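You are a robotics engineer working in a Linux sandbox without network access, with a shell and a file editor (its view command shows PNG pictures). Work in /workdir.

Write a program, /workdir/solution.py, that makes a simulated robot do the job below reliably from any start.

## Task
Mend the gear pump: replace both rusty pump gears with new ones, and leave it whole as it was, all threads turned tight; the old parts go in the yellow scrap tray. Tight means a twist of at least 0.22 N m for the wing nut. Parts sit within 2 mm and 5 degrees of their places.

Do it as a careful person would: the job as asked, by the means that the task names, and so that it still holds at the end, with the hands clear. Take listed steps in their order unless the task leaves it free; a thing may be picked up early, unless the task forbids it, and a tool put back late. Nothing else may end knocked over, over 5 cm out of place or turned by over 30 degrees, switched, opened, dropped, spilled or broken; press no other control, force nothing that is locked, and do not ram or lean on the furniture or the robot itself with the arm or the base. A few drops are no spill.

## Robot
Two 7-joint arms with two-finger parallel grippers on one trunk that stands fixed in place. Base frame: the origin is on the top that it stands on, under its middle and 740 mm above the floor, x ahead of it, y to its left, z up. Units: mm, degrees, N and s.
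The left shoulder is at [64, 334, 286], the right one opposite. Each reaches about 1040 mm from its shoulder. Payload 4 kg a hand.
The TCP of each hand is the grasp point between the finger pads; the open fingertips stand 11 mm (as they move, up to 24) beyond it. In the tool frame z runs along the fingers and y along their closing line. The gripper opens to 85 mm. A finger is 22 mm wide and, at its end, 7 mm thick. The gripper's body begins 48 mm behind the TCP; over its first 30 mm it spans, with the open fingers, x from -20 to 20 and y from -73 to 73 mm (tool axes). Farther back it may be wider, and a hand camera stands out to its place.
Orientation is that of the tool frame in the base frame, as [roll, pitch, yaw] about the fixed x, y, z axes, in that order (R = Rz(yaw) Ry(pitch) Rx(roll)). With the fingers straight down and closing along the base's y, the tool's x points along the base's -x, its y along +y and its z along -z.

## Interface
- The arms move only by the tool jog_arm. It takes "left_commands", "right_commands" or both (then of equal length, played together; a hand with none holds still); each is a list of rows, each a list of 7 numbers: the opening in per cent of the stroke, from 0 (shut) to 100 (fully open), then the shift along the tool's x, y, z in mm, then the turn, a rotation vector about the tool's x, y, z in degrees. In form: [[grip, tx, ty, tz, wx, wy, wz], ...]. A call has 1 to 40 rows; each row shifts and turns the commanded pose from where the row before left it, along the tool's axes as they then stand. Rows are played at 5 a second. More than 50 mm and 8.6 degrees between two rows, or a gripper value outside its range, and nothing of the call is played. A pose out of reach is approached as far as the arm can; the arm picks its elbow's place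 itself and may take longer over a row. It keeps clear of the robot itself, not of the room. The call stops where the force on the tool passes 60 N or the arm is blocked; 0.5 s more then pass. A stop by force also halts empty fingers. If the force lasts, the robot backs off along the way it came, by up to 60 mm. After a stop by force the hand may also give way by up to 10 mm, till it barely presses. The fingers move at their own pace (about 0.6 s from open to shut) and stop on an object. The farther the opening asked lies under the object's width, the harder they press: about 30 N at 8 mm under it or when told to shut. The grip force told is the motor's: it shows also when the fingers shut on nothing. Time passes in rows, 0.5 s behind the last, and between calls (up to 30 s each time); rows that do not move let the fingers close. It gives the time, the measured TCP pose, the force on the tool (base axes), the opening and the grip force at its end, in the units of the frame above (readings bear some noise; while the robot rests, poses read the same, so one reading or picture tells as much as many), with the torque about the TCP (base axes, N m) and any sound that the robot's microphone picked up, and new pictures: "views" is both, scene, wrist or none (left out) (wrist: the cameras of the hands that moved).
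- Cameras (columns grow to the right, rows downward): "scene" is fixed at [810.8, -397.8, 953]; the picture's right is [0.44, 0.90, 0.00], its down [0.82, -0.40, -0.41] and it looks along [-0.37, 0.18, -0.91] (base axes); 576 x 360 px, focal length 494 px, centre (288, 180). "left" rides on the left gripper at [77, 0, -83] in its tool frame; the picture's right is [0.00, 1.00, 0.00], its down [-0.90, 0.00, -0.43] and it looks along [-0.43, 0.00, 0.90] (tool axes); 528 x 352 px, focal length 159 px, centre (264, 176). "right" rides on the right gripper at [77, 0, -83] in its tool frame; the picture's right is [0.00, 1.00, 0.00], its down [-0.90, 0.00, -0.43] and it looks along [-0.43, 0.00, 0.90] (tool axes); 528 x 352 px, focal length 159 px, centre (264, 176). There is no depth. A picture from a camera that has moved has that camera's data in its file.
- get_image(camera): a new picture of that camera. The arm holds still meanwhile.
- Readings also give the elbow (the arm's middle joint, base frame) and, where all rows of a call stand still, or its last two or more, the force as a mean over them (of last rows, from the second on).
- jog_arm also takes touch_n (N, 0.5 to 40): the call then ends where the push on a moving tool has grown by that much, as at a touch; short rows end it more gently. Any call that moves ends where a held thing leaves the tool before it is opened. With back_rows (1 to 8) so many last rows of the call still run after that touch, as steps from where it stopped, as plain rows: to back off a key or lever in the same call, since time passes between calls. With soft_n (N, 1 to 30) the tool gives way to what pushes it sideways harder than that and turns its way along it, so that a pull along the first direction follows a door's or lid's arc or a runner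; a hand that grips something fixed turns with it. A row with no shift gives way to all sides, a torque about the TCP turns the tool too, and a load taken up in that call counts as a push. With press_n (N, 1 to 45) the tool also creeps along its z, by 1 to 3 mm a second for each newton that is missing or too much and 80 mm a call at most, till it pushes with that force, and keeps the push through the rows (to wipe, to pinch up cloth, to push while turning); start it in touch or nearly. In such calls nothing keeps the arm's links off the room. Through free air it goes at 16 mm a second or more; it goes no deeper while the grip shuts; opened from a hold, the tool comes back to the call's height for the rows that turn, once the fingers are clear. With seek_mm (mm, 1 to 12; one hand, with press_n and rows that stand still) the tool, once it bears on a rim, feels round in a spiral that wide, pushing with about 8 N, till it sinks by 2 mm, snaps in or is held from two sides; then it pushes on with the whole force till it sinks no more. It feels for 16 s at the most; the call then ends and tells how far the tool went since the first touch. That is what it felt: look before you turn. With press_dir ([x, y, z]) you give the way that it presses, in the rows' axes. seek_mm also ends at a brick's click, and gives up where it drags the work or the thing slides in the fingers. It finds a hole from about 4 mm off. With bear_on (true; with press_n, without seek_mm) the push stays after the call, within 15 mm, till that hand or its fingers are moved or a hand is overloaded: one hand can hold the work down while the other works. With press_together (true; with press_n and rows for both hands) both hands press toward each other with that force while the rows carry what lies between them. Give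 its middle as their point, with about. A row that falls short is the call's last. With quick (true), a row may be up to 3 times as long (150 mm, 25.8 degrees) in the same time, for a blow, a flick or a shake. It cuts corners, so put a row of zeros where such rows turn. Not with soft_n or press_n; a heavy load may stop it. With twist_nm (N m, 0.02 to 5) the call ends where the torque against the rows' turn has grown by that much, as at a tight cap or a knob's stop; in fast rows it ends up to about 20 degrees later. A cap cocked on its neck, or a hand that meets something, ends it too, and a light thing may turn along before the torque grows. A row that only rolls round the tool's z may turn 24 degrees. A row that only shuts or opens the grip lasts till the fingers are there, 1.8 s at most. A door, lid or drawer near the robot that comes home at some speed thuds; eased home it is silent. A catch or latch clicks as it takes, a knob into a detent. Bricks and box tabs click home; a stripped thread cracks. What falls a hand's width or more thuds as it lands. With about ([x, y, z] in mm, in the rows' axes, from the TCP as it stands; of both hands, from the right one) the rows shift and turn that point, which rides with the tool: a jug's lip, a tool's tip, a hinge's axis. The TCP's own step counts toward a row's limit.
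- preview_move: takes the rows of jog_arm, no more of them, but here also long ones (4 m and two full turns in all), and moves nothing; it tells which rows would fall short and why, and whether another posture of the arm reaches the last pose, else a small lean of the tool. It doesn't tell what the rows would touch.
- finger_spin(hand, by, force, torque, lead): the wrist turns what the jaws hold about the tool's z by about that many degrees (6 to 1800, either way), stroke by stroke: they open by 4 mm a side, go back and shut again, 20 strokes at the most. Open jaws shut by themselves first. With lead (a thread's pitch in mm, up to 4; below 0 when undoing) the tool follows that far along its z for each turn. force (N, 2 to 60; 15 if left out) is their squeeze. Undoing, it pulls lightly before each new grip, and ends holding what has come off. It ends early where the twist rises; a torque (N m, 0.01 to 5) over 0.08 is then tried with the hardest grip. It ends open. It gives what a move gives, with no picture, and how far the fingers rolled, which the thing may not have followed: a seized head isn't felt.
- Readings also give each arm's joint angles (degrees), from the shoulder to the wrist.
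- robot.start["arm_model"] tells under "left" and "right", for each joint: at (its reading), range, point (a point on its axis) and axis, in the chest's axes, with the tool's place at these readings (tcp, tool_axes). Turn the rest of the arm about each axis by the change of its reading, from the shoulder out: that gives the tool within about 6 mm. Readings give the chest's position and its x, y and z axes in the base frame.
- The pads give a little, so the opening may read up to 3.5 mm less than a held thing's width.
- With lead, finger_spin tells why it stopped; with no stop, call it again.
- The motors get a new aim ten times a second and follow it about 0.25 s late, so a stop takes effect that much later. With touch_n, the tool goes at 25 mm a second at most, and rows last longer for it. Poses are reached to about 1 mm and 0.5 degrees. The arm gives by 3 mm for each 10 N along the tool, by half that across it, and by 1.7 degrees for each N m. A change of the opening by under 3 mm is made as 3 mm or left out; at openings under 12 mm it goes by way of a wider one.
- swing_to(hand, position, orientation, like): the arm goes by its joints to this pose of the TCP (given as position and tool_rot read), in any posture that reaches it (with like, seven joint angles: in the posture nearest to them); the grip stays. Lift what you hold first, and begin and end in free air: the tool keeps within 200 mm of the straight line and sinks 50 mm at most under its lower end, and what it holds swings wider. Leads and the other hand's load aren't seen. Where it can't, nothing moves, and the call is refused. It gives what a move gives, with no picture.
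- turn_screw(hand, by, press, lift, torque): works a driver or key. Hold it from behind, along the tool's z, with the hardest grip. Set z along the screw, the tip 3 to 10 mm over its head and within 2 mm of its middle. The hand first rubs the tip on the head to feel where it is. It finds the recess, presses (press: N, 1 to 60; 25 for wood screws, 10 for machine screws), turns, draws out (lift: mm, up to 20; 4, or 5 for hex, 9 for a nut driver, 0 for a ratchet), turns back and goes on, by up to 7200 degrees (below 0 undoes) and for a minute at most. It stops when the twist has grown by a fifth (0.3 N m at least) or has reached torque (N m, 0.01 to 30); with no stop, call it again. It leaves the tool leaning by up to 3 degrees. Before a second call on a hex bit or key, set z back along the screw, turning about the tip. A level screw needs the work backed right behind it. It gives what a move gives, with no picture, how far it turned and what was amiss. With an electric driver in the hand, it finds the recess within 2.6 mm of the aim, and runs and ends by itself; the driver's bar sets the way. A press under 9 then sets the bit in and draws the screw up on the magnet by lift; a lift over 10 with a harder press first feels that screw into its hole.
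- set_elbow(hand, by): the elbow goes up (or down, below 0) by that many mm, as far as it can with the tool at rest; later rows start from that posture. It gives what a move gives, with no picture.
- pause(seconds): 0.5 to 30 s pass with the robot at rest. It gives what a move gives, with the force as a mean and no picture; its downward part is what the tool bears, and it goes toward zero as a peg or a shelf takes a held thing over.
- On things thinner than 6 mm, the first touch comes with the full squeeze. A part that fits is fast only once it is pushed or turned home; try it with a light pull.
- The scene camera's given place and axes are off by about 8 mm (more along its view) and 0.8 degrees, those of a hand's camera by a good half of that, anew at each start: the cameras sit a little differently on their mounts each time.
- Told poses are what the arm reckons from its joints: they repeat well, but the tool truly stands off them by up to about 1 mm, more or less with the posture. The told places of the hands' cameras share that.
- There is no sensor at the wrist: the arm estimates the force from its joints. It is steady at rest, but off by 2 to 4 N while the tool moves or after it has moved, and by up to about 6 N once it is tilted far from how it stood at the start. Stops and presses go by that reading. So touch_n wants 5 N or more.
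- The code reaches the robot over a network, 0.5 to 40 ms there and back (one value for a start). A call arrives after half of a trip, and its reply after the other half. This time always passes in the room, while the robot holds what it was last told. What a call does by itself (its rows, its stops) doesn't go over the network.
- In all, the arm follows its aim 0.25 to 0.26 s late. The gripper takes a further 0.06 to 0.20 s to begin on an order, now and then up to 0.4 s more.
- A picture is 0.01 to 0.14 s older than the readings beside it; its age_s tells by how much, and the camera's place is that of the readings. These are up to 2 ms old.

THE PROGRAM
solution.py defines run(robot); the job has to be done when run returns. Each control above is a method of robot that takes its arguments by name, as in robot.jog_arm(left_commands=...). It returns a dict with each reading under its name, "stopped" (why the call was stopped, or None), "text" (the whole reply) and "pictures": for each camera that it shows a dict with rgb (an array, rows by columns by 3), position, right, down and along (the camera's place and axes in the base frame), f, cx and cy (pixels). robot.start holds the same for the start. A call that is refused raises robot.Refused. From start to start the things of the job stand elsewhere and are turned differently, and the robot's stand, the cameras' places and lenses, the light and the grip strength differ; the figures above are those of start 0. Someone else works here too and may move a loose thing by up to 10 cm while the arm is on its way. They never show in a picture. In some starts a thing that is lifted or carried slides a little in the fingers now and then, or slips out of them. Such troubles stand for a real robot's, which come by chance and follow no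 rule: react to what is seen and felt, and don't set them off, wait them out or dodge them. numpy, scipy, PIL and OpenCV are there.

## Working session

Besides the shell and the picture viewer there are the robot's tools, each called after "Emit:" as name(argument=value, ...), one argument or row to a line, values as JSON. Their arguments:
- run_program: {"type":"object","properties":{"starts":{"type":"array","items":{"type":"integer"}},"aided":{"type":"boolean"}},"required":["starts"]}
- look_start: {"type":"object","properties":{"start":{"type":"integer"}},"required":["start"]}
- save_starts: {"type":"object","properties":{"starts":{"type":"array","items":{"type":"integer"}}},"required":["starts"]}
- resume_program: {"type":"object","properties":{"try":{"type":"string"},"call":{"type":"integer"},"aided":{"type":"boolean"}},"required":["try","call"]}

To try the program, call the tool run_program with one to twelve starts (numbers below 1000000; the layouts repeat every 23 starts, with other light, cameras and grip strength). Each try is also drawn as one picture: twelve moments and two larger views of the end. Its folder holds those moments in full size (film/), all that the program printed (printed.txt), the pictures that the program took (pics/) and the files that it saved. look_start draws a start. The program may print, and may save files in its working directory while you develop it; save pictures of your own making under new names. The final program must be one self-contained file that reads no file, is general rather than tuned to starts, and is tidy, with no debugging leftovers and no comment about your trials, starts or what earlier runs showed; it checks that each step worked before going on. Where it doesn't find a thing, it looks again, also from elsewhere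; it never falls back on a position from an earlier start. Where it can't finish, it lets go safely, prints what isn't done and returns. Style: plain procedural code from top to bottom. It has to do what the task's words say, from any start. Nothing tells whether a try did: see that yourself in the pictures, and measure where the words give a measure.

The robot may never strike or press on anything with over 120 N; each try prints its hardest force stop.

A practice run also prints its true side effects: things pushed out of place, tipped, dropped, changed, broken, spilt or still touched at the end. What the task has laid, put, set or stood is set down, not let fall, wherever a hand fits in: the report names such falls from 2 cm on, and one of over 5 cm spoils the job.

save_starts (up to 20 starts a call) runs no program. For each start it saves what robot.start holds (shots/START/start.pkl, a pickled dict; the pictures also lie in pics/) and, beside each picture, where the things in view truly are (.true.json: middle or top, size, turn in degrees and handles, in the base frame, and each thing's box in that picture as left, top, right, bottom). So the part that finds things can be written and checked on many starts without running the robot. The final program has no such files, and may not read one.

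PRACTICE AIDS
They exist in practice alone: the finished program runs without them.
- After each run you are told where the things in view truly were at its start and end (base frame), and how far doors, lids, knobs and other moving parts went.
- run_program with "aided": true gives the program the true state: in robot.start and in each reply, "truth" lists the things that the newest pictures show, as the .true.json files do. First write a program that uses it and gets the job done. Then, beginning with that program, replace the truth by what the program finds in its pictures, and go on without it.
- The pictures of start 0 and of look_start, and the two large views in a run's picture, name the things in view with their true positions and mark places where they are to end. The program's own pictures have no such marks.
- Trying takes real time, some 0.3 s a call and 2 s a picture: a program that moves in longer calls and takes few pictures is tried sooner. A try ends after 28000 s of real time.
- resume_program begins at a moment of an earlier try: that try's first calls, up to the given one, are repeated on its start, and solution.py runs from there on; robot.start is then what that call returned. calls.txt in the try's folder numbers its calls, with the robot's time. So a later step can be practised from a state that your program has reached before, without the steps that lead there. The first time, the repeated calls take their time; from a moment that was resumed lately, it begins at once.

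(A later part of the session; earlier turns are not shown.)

View /workdir/v/m.png

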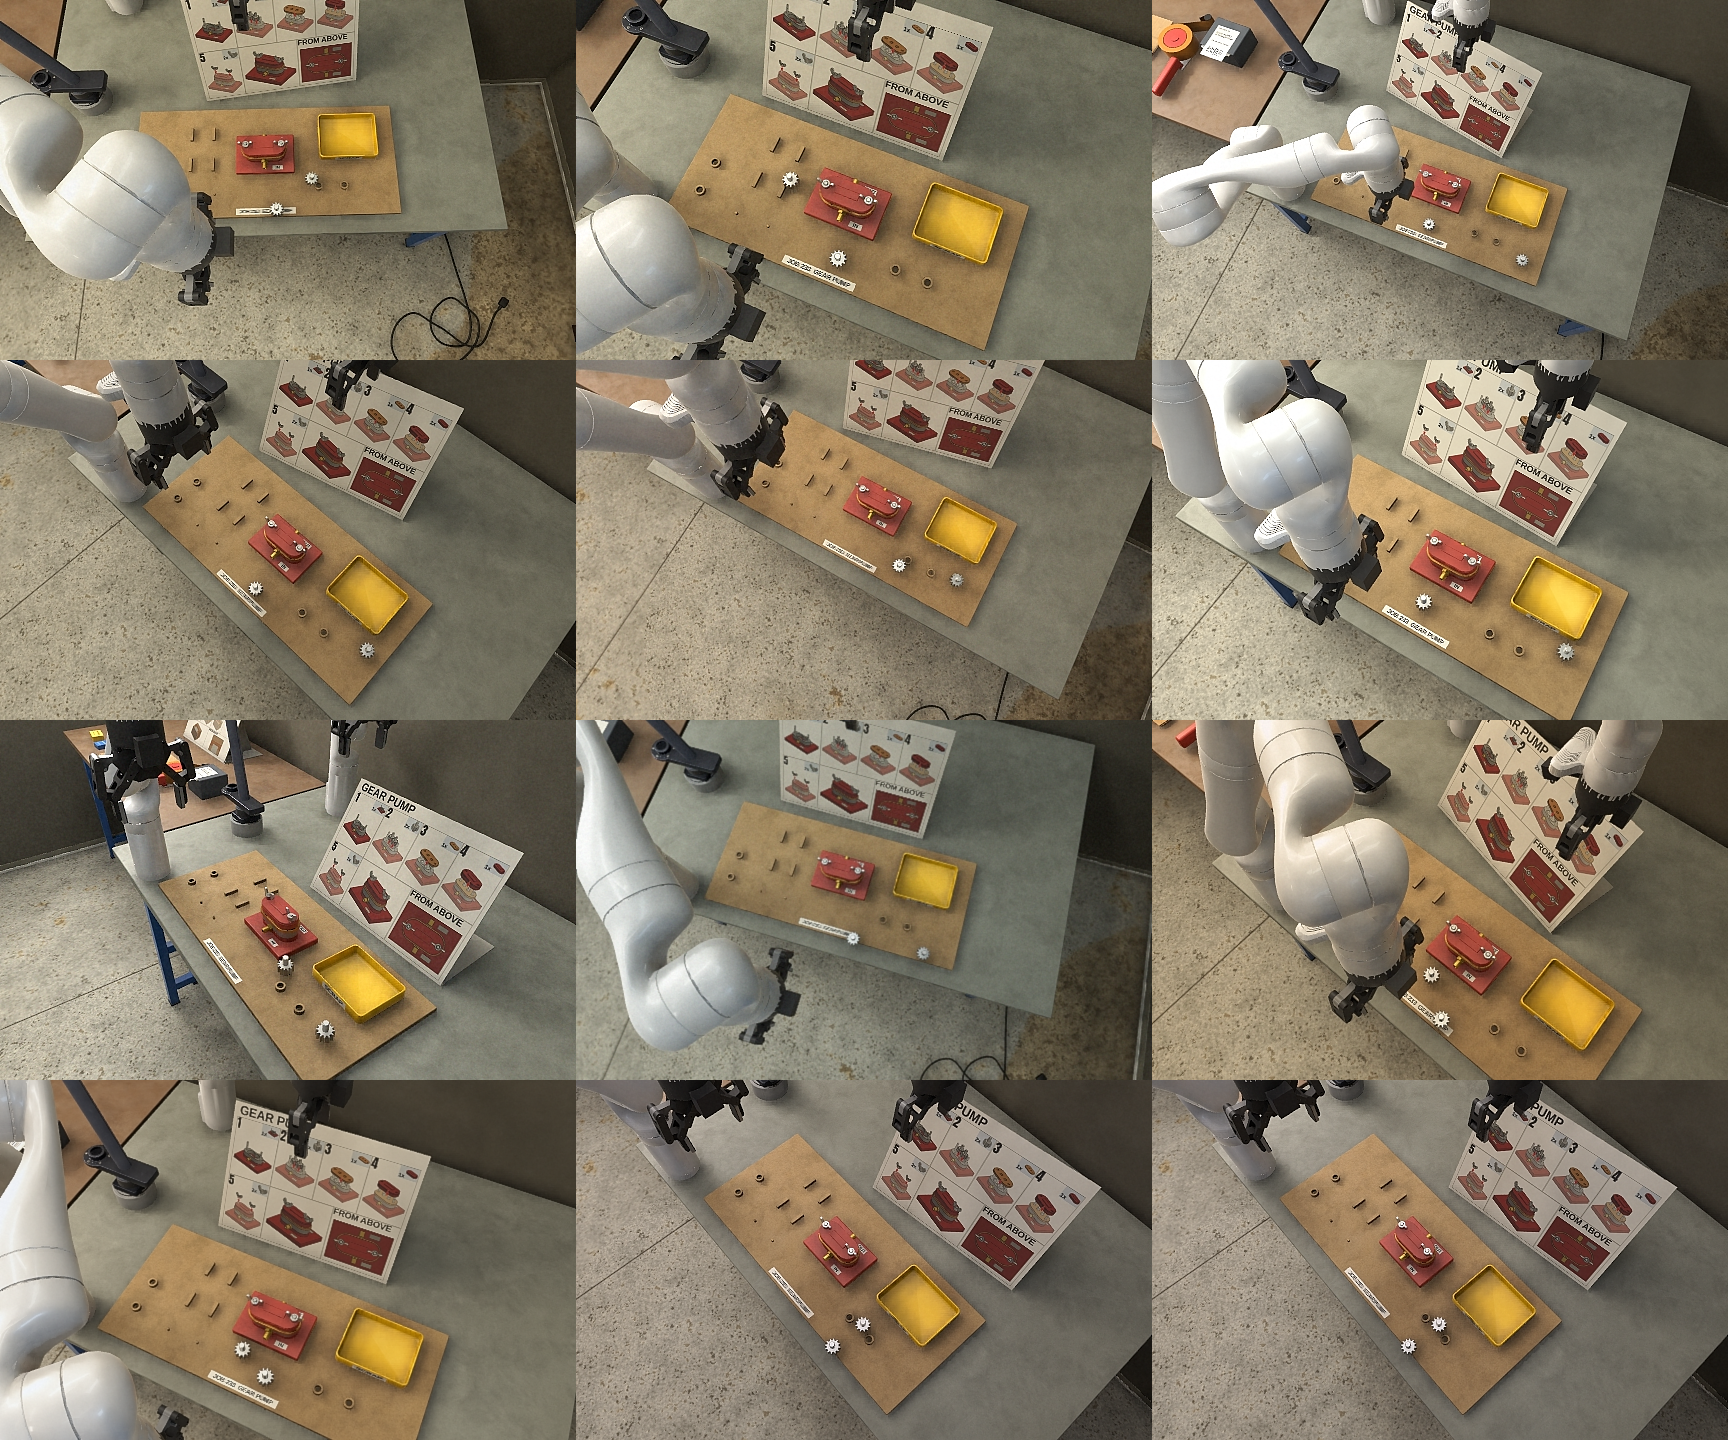

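```bash
cd /workdir; mkdir -p dev; cat > dev/base.py <<'EOF'
import numpy as np, cv2, pickle, time
from scipy.spatial.transform import Rotation as Rot
S = {}
def note(r):
    S['r'] = r
    return r
def pose(r=None):
    r = r or S['r']
    return np.array(r['right_position'], float), Rot.from_euler('xyz', r['right_tool_rot'], degrees=True).as_matrix()
def down(yaw=0., lean=0.):
    return (Rot.from_euler('z', yaw, degrees=True) * Rot.from_euler('y', lean, degrees=True)).as_matrix() @ np.diag([-1., 1, -1])
def rows_to(p0, R0, p1, R1, grip, step=40., turn=8.):
    rv = Rot.from_matrix(R0.T @ R1).as_rotvec(degrees=True)
    n = max(1, int(np.ceil(max(np.linalg.norm(p1 - p0) / step, np.linalg.norm(rv) / turn))))
    d = Rot.from_rotvec(rv / n, degrees=True).as_matrix()
    rows = []; R = R0
    for i in range(n):
        rows.append([grip] + list(map(float, R.T @ (p1 - p0) / n)) + list(map(float, rv / n)))
        R = R @ d
    return rows
def go(robot, p, R=None, grip=None, step=40., **kw):
    p0, R0 = pose()
    if grip is not None: S['g'] = grip
    rows = rows_to(p0, R0, np.array(p, float), R0 if R is None else R, S.get('g', 100), step)
    while rows:
        r = note(robot.jog_arm(right_commands=rows[:40], **kw)); rows = rows[40:]
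        if r['stopped']: break
    return r
def show(tag):
    r = S['r']
    print(tag, 't', r['t'], r['right_position'], r['right_tool_rot'], 'F', r['right_ft_force'], 'T', r['right_ft_torque'], 'op', r['right_opening'], r['right_gripper_force'], 'J', r['right_joint angles'], r['stopped'])
def snap(robot, tag, cam='right'):
    r = robot.get_image(camera=cam)
    S['n'] = S.get('n', 0) + 1
    pickle.dump({'pic': r['pictures'][cam], 'r': {k: v for k, v in S['r'].items() if k != 'pictures'}, 'truth': r.get('truth')}, open(f"s{S['n']:02d}_{tag}.pkl", 'wb'))
    return r
EOF
cat > dev/e1.py <<'EOF'
def run(robot):
    note(robot.start)
    print(robot.start['truth'])
    go(robot, [475, -200, 300], down(0)); show('a'); r=snap(robot, 'top'); print(r['text'], list(r.keys()))
    go(robot, [475, -183, 140], down(0)); show('b'); snap(robot, 'pump')
    go(robot, [475, -183, 140], down(90)); show('b'); snap(robot, 'pump90')
    go(robot, [475, -183, 140], down(0)); show('b')
    go(robot, [475, -183, 140], down(-90)); show('b'); snap(robot, 'pump-90')
    go(robot, [475, -183, 140], down(0)); show('b')
    go(robot, [320, -183, 140], down(0)); 
    go(robot, [320, -170, 70], down(0)); show('b'); snap(robot, 'rails')
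    go(robot, [320, -270, 60], down(0)); show('b'); snap(robot, 'pins')
    go(robot, [320, -270, 130], down(0));
    go(robot, [260, -220, 130], down(0)); show('b'); snap(robot, 'cups')
    go(robot, [400, -290, 160], down(0))
    go(robot, [560, -325, 100], down(0)); show('b'); snap(robot, 'gears')
    go(robot, [660, -260, 100], down(0)); show('b'); snap(robot, 'gears2')
    go(robot, [660, -260, 200], down(0))
    go(robot, [475, -260, 200], down(90))
    go(robot, [475, -260, 130], down(90,0)); show('b'); snap(robot, 'side')
    go(robot, [475, -260, 200], down(90))
    go(robot, [475, -60, 250], down(90,-30)); show('b'); snap(robot, 'leaf')
EOF
cat dev/base.py dev/e1.py > solution.py
```

```text
(no output)
```

Emit:
run_program(
  starts=[0],
  aided=true,
)

```text
start 0: the program ran to its end; ended at 33 s after 30 calls; force stops 0; side effects: none; picture: runs/003_start0/film.png
truly, at the start (base frame, mm): new pump gear middle [519.0, -328.0, 37.0], turned 109.0 degrees; new pump gear middle [593.0, -329.0, 37.0], turned -110.0 degrees; bronze wear plate middle [475.0, -183.0, 64.0], turned 0.0 degrees; red pump cover middle [475.0, -183.0, 79.0], turned 0.0 degrees; wing nut middle [432.0, -183.0, 97.0], turned 0.0 degrees; wing nut middle [518.0, -183.0, 97.0], turned 0.0 degrees; scrap top [690.0, -140.0, 16.0], turned 0.0 degrees; gear pump leaflet middle [506.0, 101.0, 133.0], turned 8.0 degrees; red pump body middle [475.0, -183.0, 56.0], turned 0.0 degrees; gear pump job board middle [475.0, -195.0, 11.0], turned 0.0 degrees
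truly, at the end (base frame, mm): new pump gear middle [519.0, -328.0, 37.0], turned 109.0 degrees; new pump gear middle [593.0, -329.0, 37.0], turned -110.0 degrees; bronze wear plate middle [475.0, -183.0, 64.0], turned 0.0 degrees; red pump cover middle [475.0, -183.0, 79.0], turned 0.0 degrees; wing nut middle [432.0, -183.0, 97.0], turned 0.0 degrees; wing nut middle [518.0, -183.0, 97.0], turned 0.0 degrees; scrap top [690.0, -140.0, 16.0], turned 0.0 degrees; gear pump leaflet middle [506.0, 101.0, 133.0], turned 8.0 degrees; red pump body middle [475.0, -183.0, 56.0], turned 0.0 degrees; gear pump job board middle [475.0, -195.0, 11.0], turned 0.0 degrees; yellow scrap tray middle [690.0, -140.0, 26.0], turned 0.0 degrees
 193.0, 265.0], 'yaw': 8.0, 'tilt': 0, 'foot_top_z': [0.0, 265.0]}, {'name': 'red pump body', 'centre': [475.0, -183.0, 56.0], 'size': [150.0, 104.0, 88.0], 'yaw': 0.0, 'tilt': 0, 'foot_top_z': [12.0, 100.0]}, {'name': 'gear pump job board', 'centre': [475.0, -195.0, 11.0], 'size': [680.0, 300.0, 22.0], 'yaw': 0.0, 'tilt': 0, 'foot_top_z': [0.0, 22.0]}]
a t 2.9 [475.2, -201.1, 299.8] [-180.0, 0.0, 180.0] F [-0.7, -0.3, 1.2] T [0.04, -0.04, -0.01] op 85.0 0.0 J [57.1, 25.0, 60.6, 87.5, -21.9, 80.3, -175.2] None
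taken ['stopped', 'text', 'taken', 'truth', 'pictures']
b t 5.2 [475.6, -181.9, 139.4] [-180.0, 0.0, 180.0] F [0.3, 0.2, -0.4] T [-0.06, 0.08, -0.04] op 85.0 0.1 J [58.7, 41.2, 63.0, 103.4, -41.5, 62.3, -160.5] None
b t 8.2 [475.3, -182.6, 139.5] [-180.0, -0.2, -89.6] F [0.1, -0.6, -0.6] T [-0.03, 0.11, -0.03] op 85.0 0.0 J [45.6, 32.4, 38.7, 103.0, -24.5, 53.3, -86.0] None
b t 11.1 [475.0, -182.7, 139.7] [-179.9, -0.1, 179.5] F [0.0, -0.6, 0.7] T [0.04, 0.09, -0.04] op 85.0 0.1 J [58.6, 41.0, 62.8, 103.4, -41.1, 62.3, -161.2] None
b t 13.4 [474.0, -183.8, 139.7] [179.7, -0.1, 136.3] F [0.4, 0.5, -0.7] T [-0.04, 0.22, 0.17] op 85.0 0.0 J [59.7, 85.8, 119.4, 104.2, -78.0, 117.3, -175.3] None
b t 15.1 [475.0, -183.5, 140.0] [179.7, -0.2, 179.7] F [-1.1, -0.9, 0.0] T [0.14, -0.08, 0.2] op 85.0 0.0 J [64.3, 71.7, 103.4, 103.7, -69.0, 98.3, -137.3] None
b t 17.4 [319.7, -170.8, 70.2] [-179.6, -0.6, -179.9] F [-0.1, -1.1, 1.3] T [-0.09, 0.05, 0.24] op 85.0 0.0 J [82.4, 78.2, 106.0, 132.2, -69.8, 93.6, -127.7] None
b t 18.5 [319.8, -269.1, 59.6] [179.7, 0.2, -179.8] F [0.4, 0.7, -0.1] T [-0.25, 0.13, 0.1] op 85.0 0.1 J [65.1, 74.5, 104.2, 140.3, -69.6, 87.1, -103.2] None
b t 20.6 [259.7, -219.4, 129.6] [-179.9, -0.3, -179.8] F [0.2, -0.2, -0.2] T [-0.01, 0.05, 0.04] op 85.0 0.0 J [83.6, 69.2, 122.4, 140.5, -51.9, 92.6, -116.0] None
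b t 23.6 [560.5, -325.1, 101.0] [-179.8, -0.2, 179.6] F [-0.1, -0.4, 0.2] T [-0.05, 0.05, 0.11] op 85.0 0.0 J [41.1, 75.3, 96.7, 93.7, -74.6, 95.4, -126.2] None
b t 24.7 [659.8, -259.8, 101.4] [-179.8, 0.4, -180.0] F [-1.2, 0.7, 0.1] T [-0.31, -0.13, 0.27] op 85.0 0.1 J [37.3, 77.0, 93.6, 69.2, -79.1, 97.4, -147.0] None
b t 30.6 [475.0, -260.2, 129.3] [179.9, 0.0, -90.1] F [0.1, -0.6, 0.9] T [0.23, 0.29, 0.22] op 85.0 0.1 J [56.2, 52.9, 82.4, 108.2, -55.6, 73.4, -45.9] None
b t 33.3 [474.8, -59.6, 250.5] [179.8, 30.1, -90.0] F [0.4, -1.3, 1.0] T [-0.08, -0.06, 0.05] op 85.0 0.0 J [62.0, 40.5, 78.4, 99.5, -68.0, 89.5, -60.9] None
```

```bash
cd /workdir; ls runs/003_start0 runs/003_start0/*/; cat runs/003_start0/calls.txt | head -12; cat > dev/vw.py <<'EOF'
import sys, pickle, cv2, numpy as np
# usage: vw.py scale cols file[:x0,y0,x1,y1] ...
sc=float(sys.argv[1]); cols=int(sys.argv[2]); ims=[]
for a in sys.argv[3:]:
    f,*c=a.split(':')
    im = pickle.load(open(f,'rb'))['pic']['rgb'][...,::-1] if f.endswith('pkl') else cv2.imread(f)
    if c:
        x0,y0,x1,y1=map(int,c[0].split(',')); im=im[y0:y1,x0:x1]
    ims.append(cv2.resize(im,None,fx=sc,fy=sc,interpolation=cv2.INTER_CUBIC))
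h=max(i.shape[0] for i in ims); w=max(i.shape[1] for i in ims)
ims=[np.pad(i,((0,h-i.shape[0]),(0,w-i.shape[1]),(0,0))) for i in ims]
while len(ims)%cols: ims.append(ims[0]*0)
cv2.imwrite('/workdir/v/m.png',np.vstack([np.hstack(ims[i:i+cols]) for i in range(0,len(ims),cols)]))
EOF
cd runs/003_start0; python3 ../../dev/vw.py 1.6 2 s01*.pkl s02*.pkl s03*.pkl s05*.pkl s06*.pkl s07*.pkl
```

```text
runs/003_start0:
calls.txt
film
film.png
pics
printed.txt
s01_top.pkl
s02_pump.pkl
s03_pump90.pkl
s04_pump-90.pkl
s05_rails.pkl
s06_pins.pkl
s07_cups.pkl
s08_gears.pkl
s09_gears2.pkl
s10_side.pkl
s11_leaf.pkl
solution.py

runs/003_start0/film/:
00_0s.png
01_5s.png
02_5s.png
03_11s.png
04_11s.png
05_16s.png
06_16s.png
07_22s.png
08_22s.png
09_30s.png
10_30s.png
11_33s.png

runs/003_start0/pics/:
000_left.json
000_left.png
000_right.json
000_right.png
000_scene.json
000_scene.png
002_right.json
002_right.png
005_right.json
005_right.png
007_right.json
007_right.png
011_right.json
011_right.png
016_right.json
016_right.png
018_right.json
018_right.png
021_right.json
021_right.png
025_right.json
025_right.png
027_right.json
027_right.png
032_right.json
032_right.png
035_right.json
035_right.png
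1 2.9 s jog_arm
2 2.9 s get_image
3 5.2 s jog_arm
4 5.2 s get_image
5 8.2 s jog_arm
6 8.2 s get_image
7 11.1 s jog_arm
8 13.4 s jog_arm
9 13.4 s get_image
10 15.1 s jog_arm
11 16.5 s jog_arm
12 17.4 s jog_arm
```

View /workdir/v/m.png

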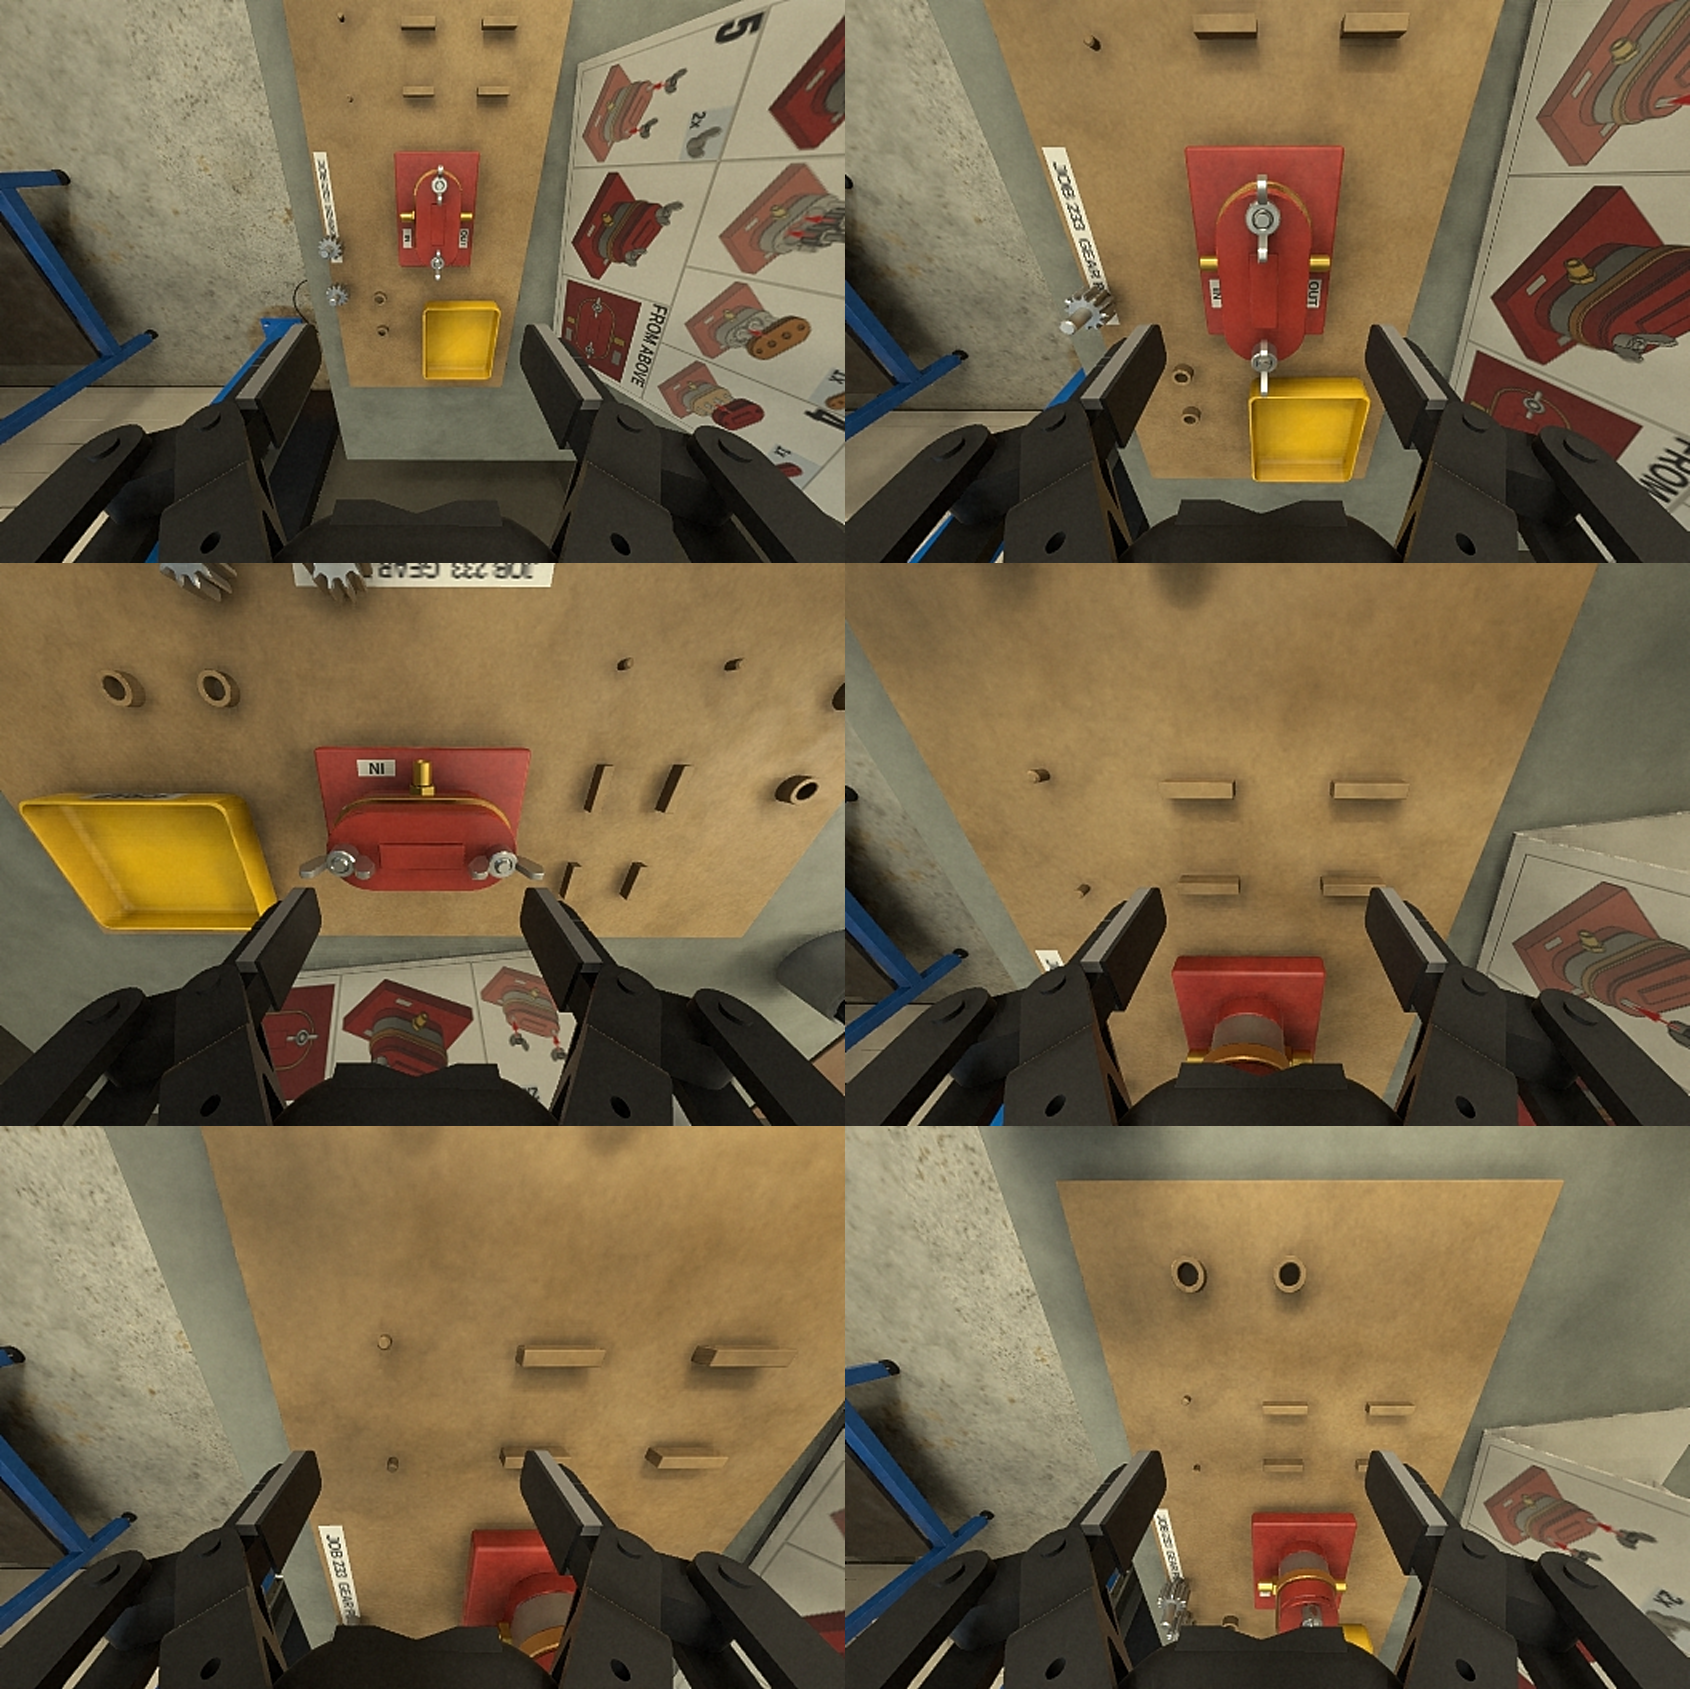

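```bash
cd /workdir/runs/003_start0; python3 ../../dev/vw.py 3 2 s08*.pkl:130,50,400,280 s09*.pkl:60,0,330,230 s10*.pkl:130,110,400,340 s11*.pkl:130,0,400,230
```

```text
Traceback (most recent call last):
  File "/workdir/runs/003_start0/../../dev/vw.py", line 6, in <module>
    im = pickle.load(open(f,'rb'))['pic']['rgb'][...,::-1] if f.endswith('pkl') else cv2.imread(f)
                     ~~~~^^^^^^^^
FileNotFoundError: [Errno 2] No such file or directory: 's08*.pkl'
```

View /workdir/v/m.png

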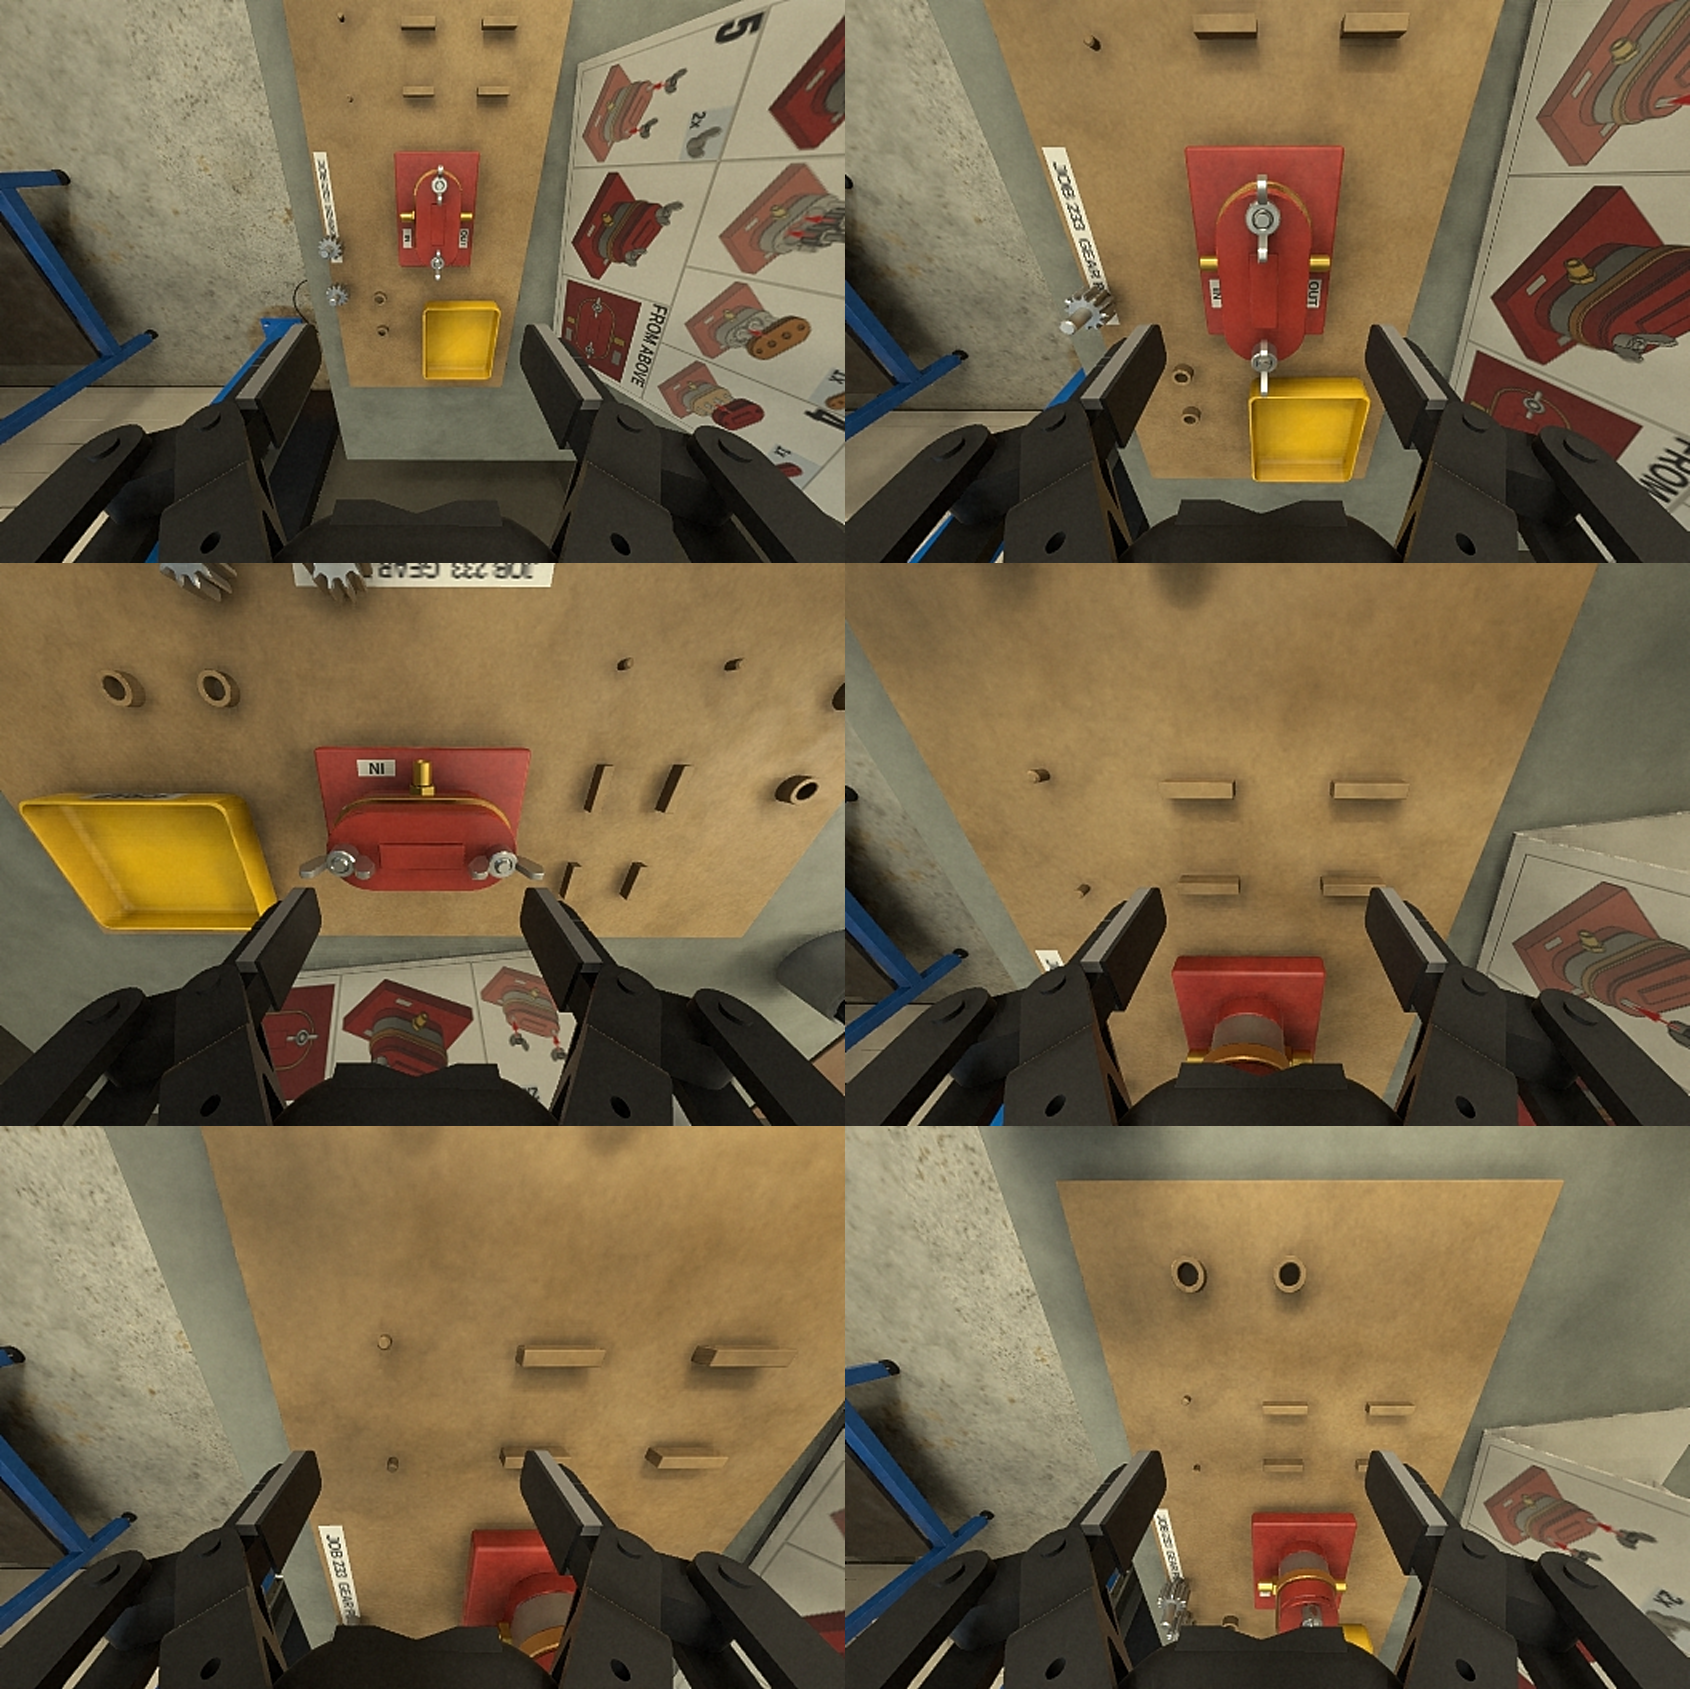

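```bash
cd /workdir/runs/003_start0; sed -i 's/f,\*c=a.split(.:.)/f,*c=a.split(":"); import glob; f=sorted(glob.glob(f))[-1]/' ../../dev/vw.py; python3 ../../dev/vw.py 2.6 2 s08*.pkl:130,50,400,280 s09*.pkl:60,0,330,230 s10*.pkl:130,110,400,340 s11*.pkl:130,0,400,230 && echo ok
```

```text
ok
```

View /workdir/v/m.png

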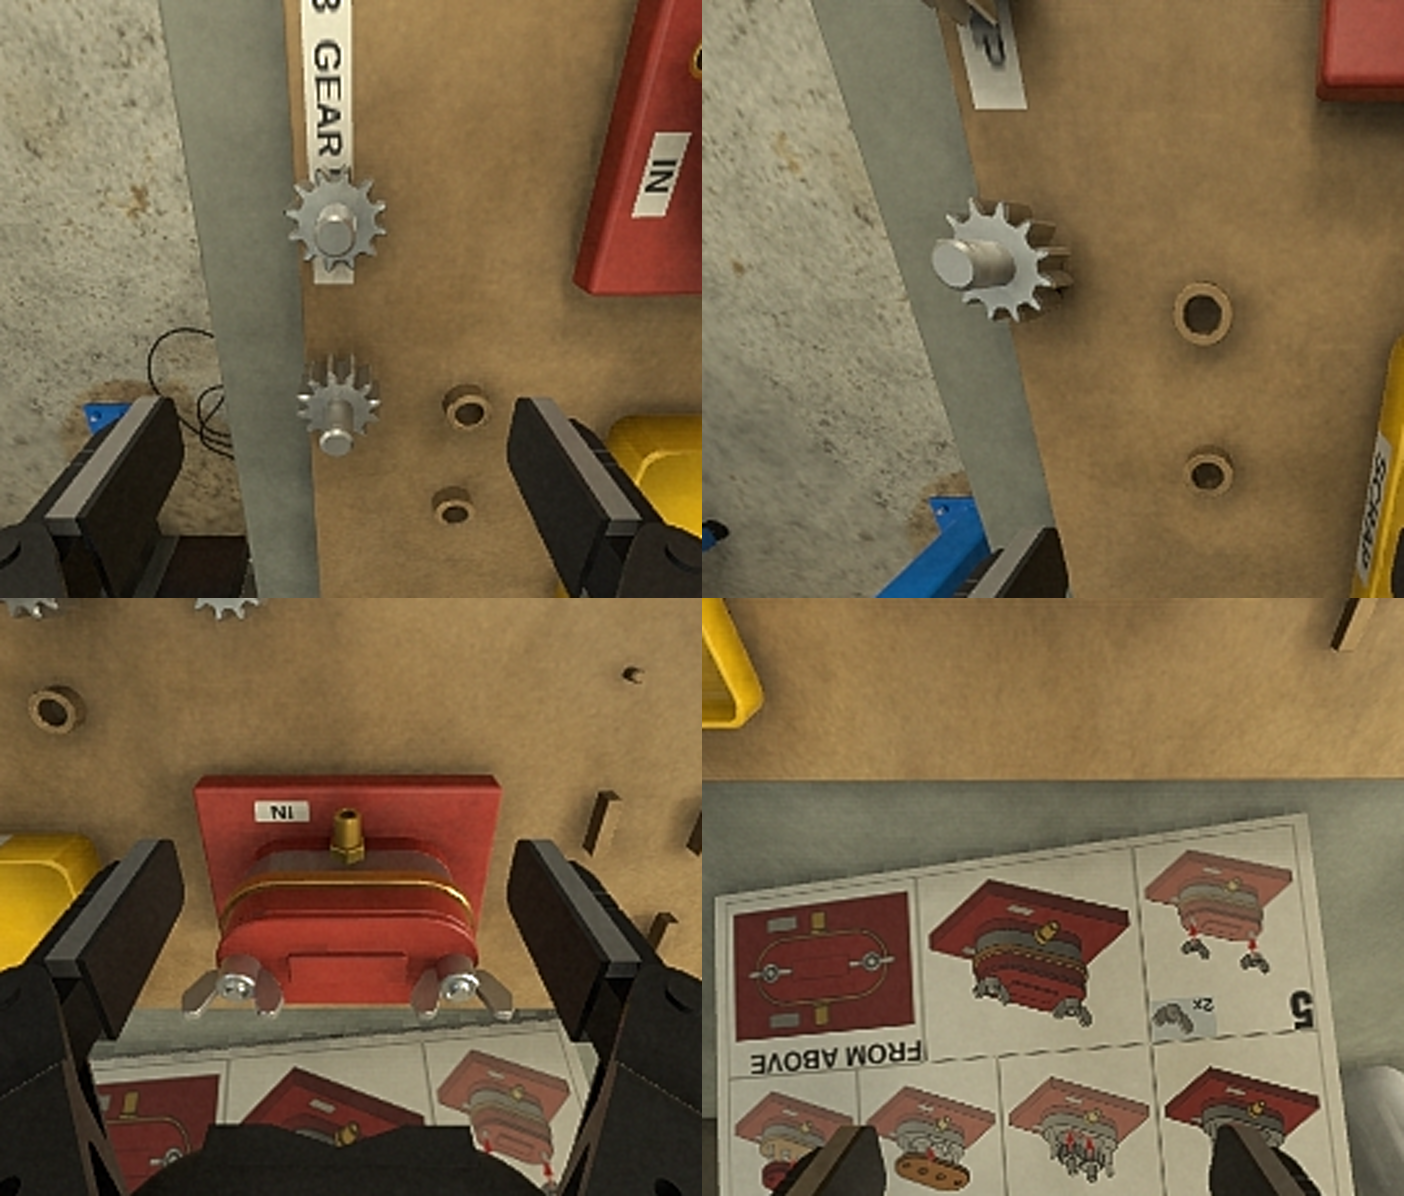

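```bash
cd /workdir; python3 -c "
import pickle, numpy as np, cv2
from scipy.spatial.transform import Rotation as Rot
np.set_printoptions(precision=3,suppress=True,linewidth=200)
ims=[]
for i in range(23):
    s=pickle.load(open(f'shots/{i}/start.pkl','rb')); p=s['pictures']['right']
    R=Rot.from_euler('xyz',s['right_tool_rot'],degrees=True).as_matrix()
    if i<12: print(i,R.T@(p['position']-s['right_position']), R.T@p['right'],R.T@p['along'],p['f'],p['cx'],p['cy'],np.round(s['right_joint angles']))
    if i<8: ims.append(cv2.resize(p['rgb'][190:352,110:420],None,fx=1.5,fy=1.5))
cv2.imwrite('v/m.png',np.vstack([np.hstack(ims[i*2:i*2+2]) for i in range(4)])[...,::-1])
"
```

```text
0 [ 77.2   0.9 -82. ] [0.    1.    0.003] [-0.43  -0.002  0.903] 159.4 264.0 176.0 [  16.   20.   53.   84.  -16.   84. -143.]
1 [ 77.257   0.857 -82.137] [-0.     1.    -0.001] [-0.43   0.001  0.903] 159.4 264.0 176.0 [  20.   18.   50.   94.  -14.   75. -148.]
2 [ 77.612   0.4   -82.571] [ 0.001  1.    -0.   ] [-0.431  0.001  0.903] 159.4 264.0 176.0 [  23.   26.   61.   84.  -23.   82. -142.]
3 [ 77.657   0.7   -82.236] [ 0.002  1.    -0.001] [-0.43   0.001  0.903] 159.4 264.0 176.0 [  38.   27.   69.   89.  -26.   81. -148.]
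4 [ 77.255   0.948 -82.139] [ 0.     1.    -0.001] [-0.431  0.001  0.902] 159.4 264.0 176.0 [  27.   17.   59.   85.  -14.   86. -148.]
5 [ 77.199   0.835 -81.9  ] [0.    1.    0.001] [-0.43  -0.001  0.903] 159.4 264.0 176.0 [115. -32.  70. 103.  29.  88. 132.]
6 [ 77.3   0.8 -82.1] [-0.001  1.     0.002] [-0.432 -0.002  0.902] 159.4 264.0 176.0 [  16.   17.   48.   93.  -13.   76. -146.]
7 [ 77.5   0.6 -82.1] [-0.001  1.     0.   ] [-0.431 -0.001  0.902] 159.4 264.0 176.0 [  30.   17.   68.   83.  -15.   91. -143.]
8 [ 77.4   0.6 -82.3] [-0.001  1.    -0.002] [-0.428  0.001  0.904] 159.4 264.0 176.0 [  52.   22.   92.  100.  -22.   82. -136.]
9 [ 77.399   0.835 -82.   ] [-0.002  1.    -0.   ] [-0.431 -0.001  0.903] 159.4 264.0 176.0 [  32.   18.   71.   88.  -17.   86. -141.]
10 [ 77.557   0.5   -82.235] [-0.     1.    -0.001] [-0.43   0.     0.903] 159.4 264.0 176.0 [  15.   30.   57.   78.  -25.   85. -140.]
11 [ 77.356   0.7   -82.435] [-0.001  1.     0.001] [-0.43  -0.001  0.903] 159.4 264.0 176.0 [114. -32.  68. 103.  30.  90. 131.]
```

View /workdir/v/m.png

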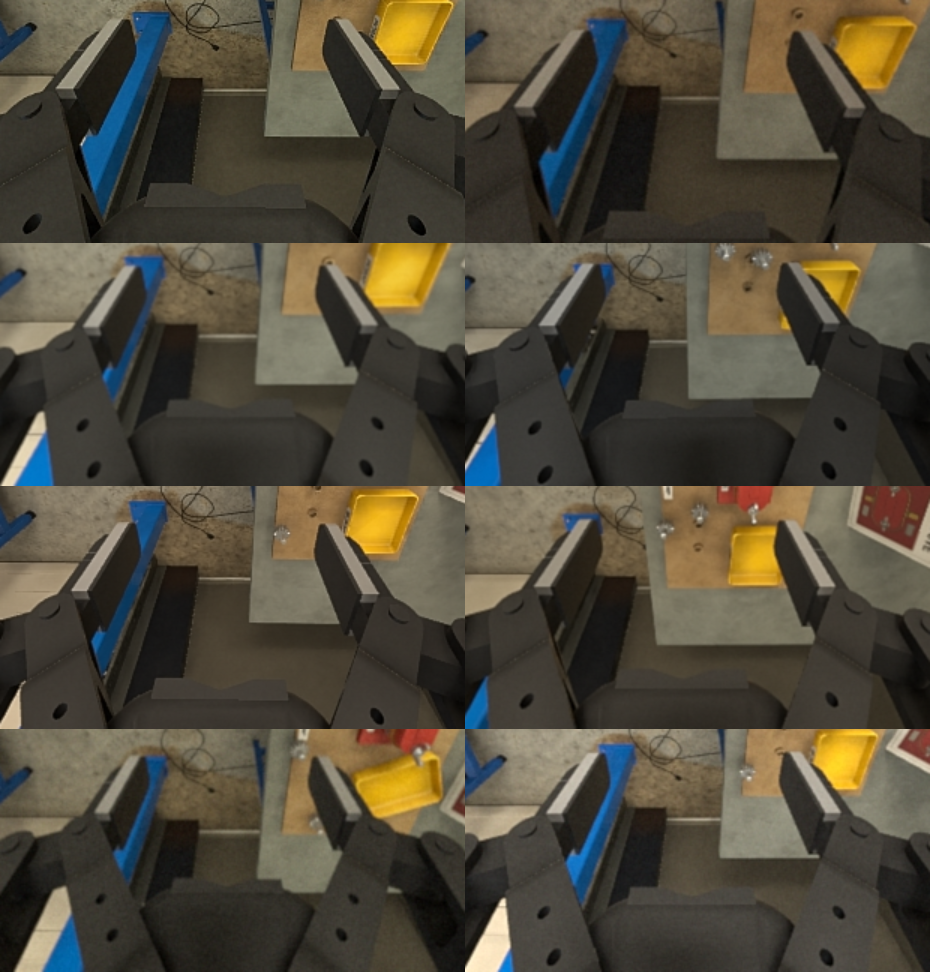

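```bash
cd /workdir; cat > dev/cal0.py <<'EOF'
import pickle, glob, sys, numpy as np, cv2
from scipy.spatial.transform import Rotation as Rot
from scipy.optimize import least_squares
np.set_printoptions(precision=3,suppress=True,linewidth=200)
V=[pickle.load(open(f,'rb')) for f in sorted(glob.glob(sys.argv[1]+'/s*.pkl'))]
for v in V:
    s=v['r'];p=v['pic']
    R=Rot.from_euler('xyz',s['right_tool_rot'],degrees=True).as_matrix()
    print(R.T@(p['position']-s['right_position']),p['position']-s['right_position']-R@[77,0,-83], R.T@p['right'],R.T@p['along'],p['age_s'],s['right_tool_rot'])
EOF
python3 dev/cal0.py runs/003_start0
```

```text
[ 77.2   0.8 -82.3] [-0.2  0.8 -0.7] [-0.     1.     0.002] [-0.43  -0.002  0.903] 0.029 [-180.0, 0.0, 180.0]
[ 77.2   0.7 -82.2] [-0.2  0.7 -0.8] [0.    1.    0.002] [-0.43  -0.002  0.903] 0.031 [-180.0, 0.0, 180.0]
[ 77.582   1.04  -82.33 ] [-1.036 -0.592 -0.668] [-0.001  1.    -0.   ] [-0.429 -0.     0.903] 0.038 [-180.0, -0.2, -89.6]
[ 77.796   0.777 -82.061] [-0.036  1.116 -0.933] [-0.002  1.     0.002] [-0.432 -0.003  0.902] 0.017 [179.7, -0.1, 136.3]
[ 77.363   0.959 -82.303] [-0.372  0.953 -0.7  ] [0.    1.    0.001] [-0.431 -0.001  0.902] 0.037 [-179.6, -0.6, -179.9]
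[ 77.312   0.901 -82.167] [-0.313  0.904 -0.83 ] [-0.     1.     0.002] [-0.431 -0.002  0.903] 0.026 [179.7, 0.2, -179.8]
[ 77.432   0.325 -82.496] [-0.436  0.322 -0.502] [-0.001  1.     0.002] [-0.429 -0.002  0.903] 0.04 [-179.9, -0.3, -179.8]
[ 77.795   0.673 -81.932] [-0.794  0.675 -1.068] [-0.     1.     0.002] [-0.431 -0.002  0.902] 0.026 [-179.8, -0.2, 179.6]
[ 77.93    0.714 -81.949] [-0.922  0.71  -1.06 ] [0.    1.    0.002] [-0.431 -0.002  0.902] 0.039 [-179.8, 0.4, -180.0]
[ 77.501   0.709 -82.599] [-0.71 -0.5  -0.4 ] [-0.     1.    -0.001] [-0.428  0.     0.904] 0.036 [179.9, 0.0, -90.1]
[ 77.475   0.686 -81.896] [-0.69   0.142 -1.191] [0.001 1.    0.   ] [-0.429  0.     0.903] 0.04 [179.8, 30.1, -90.0]
```

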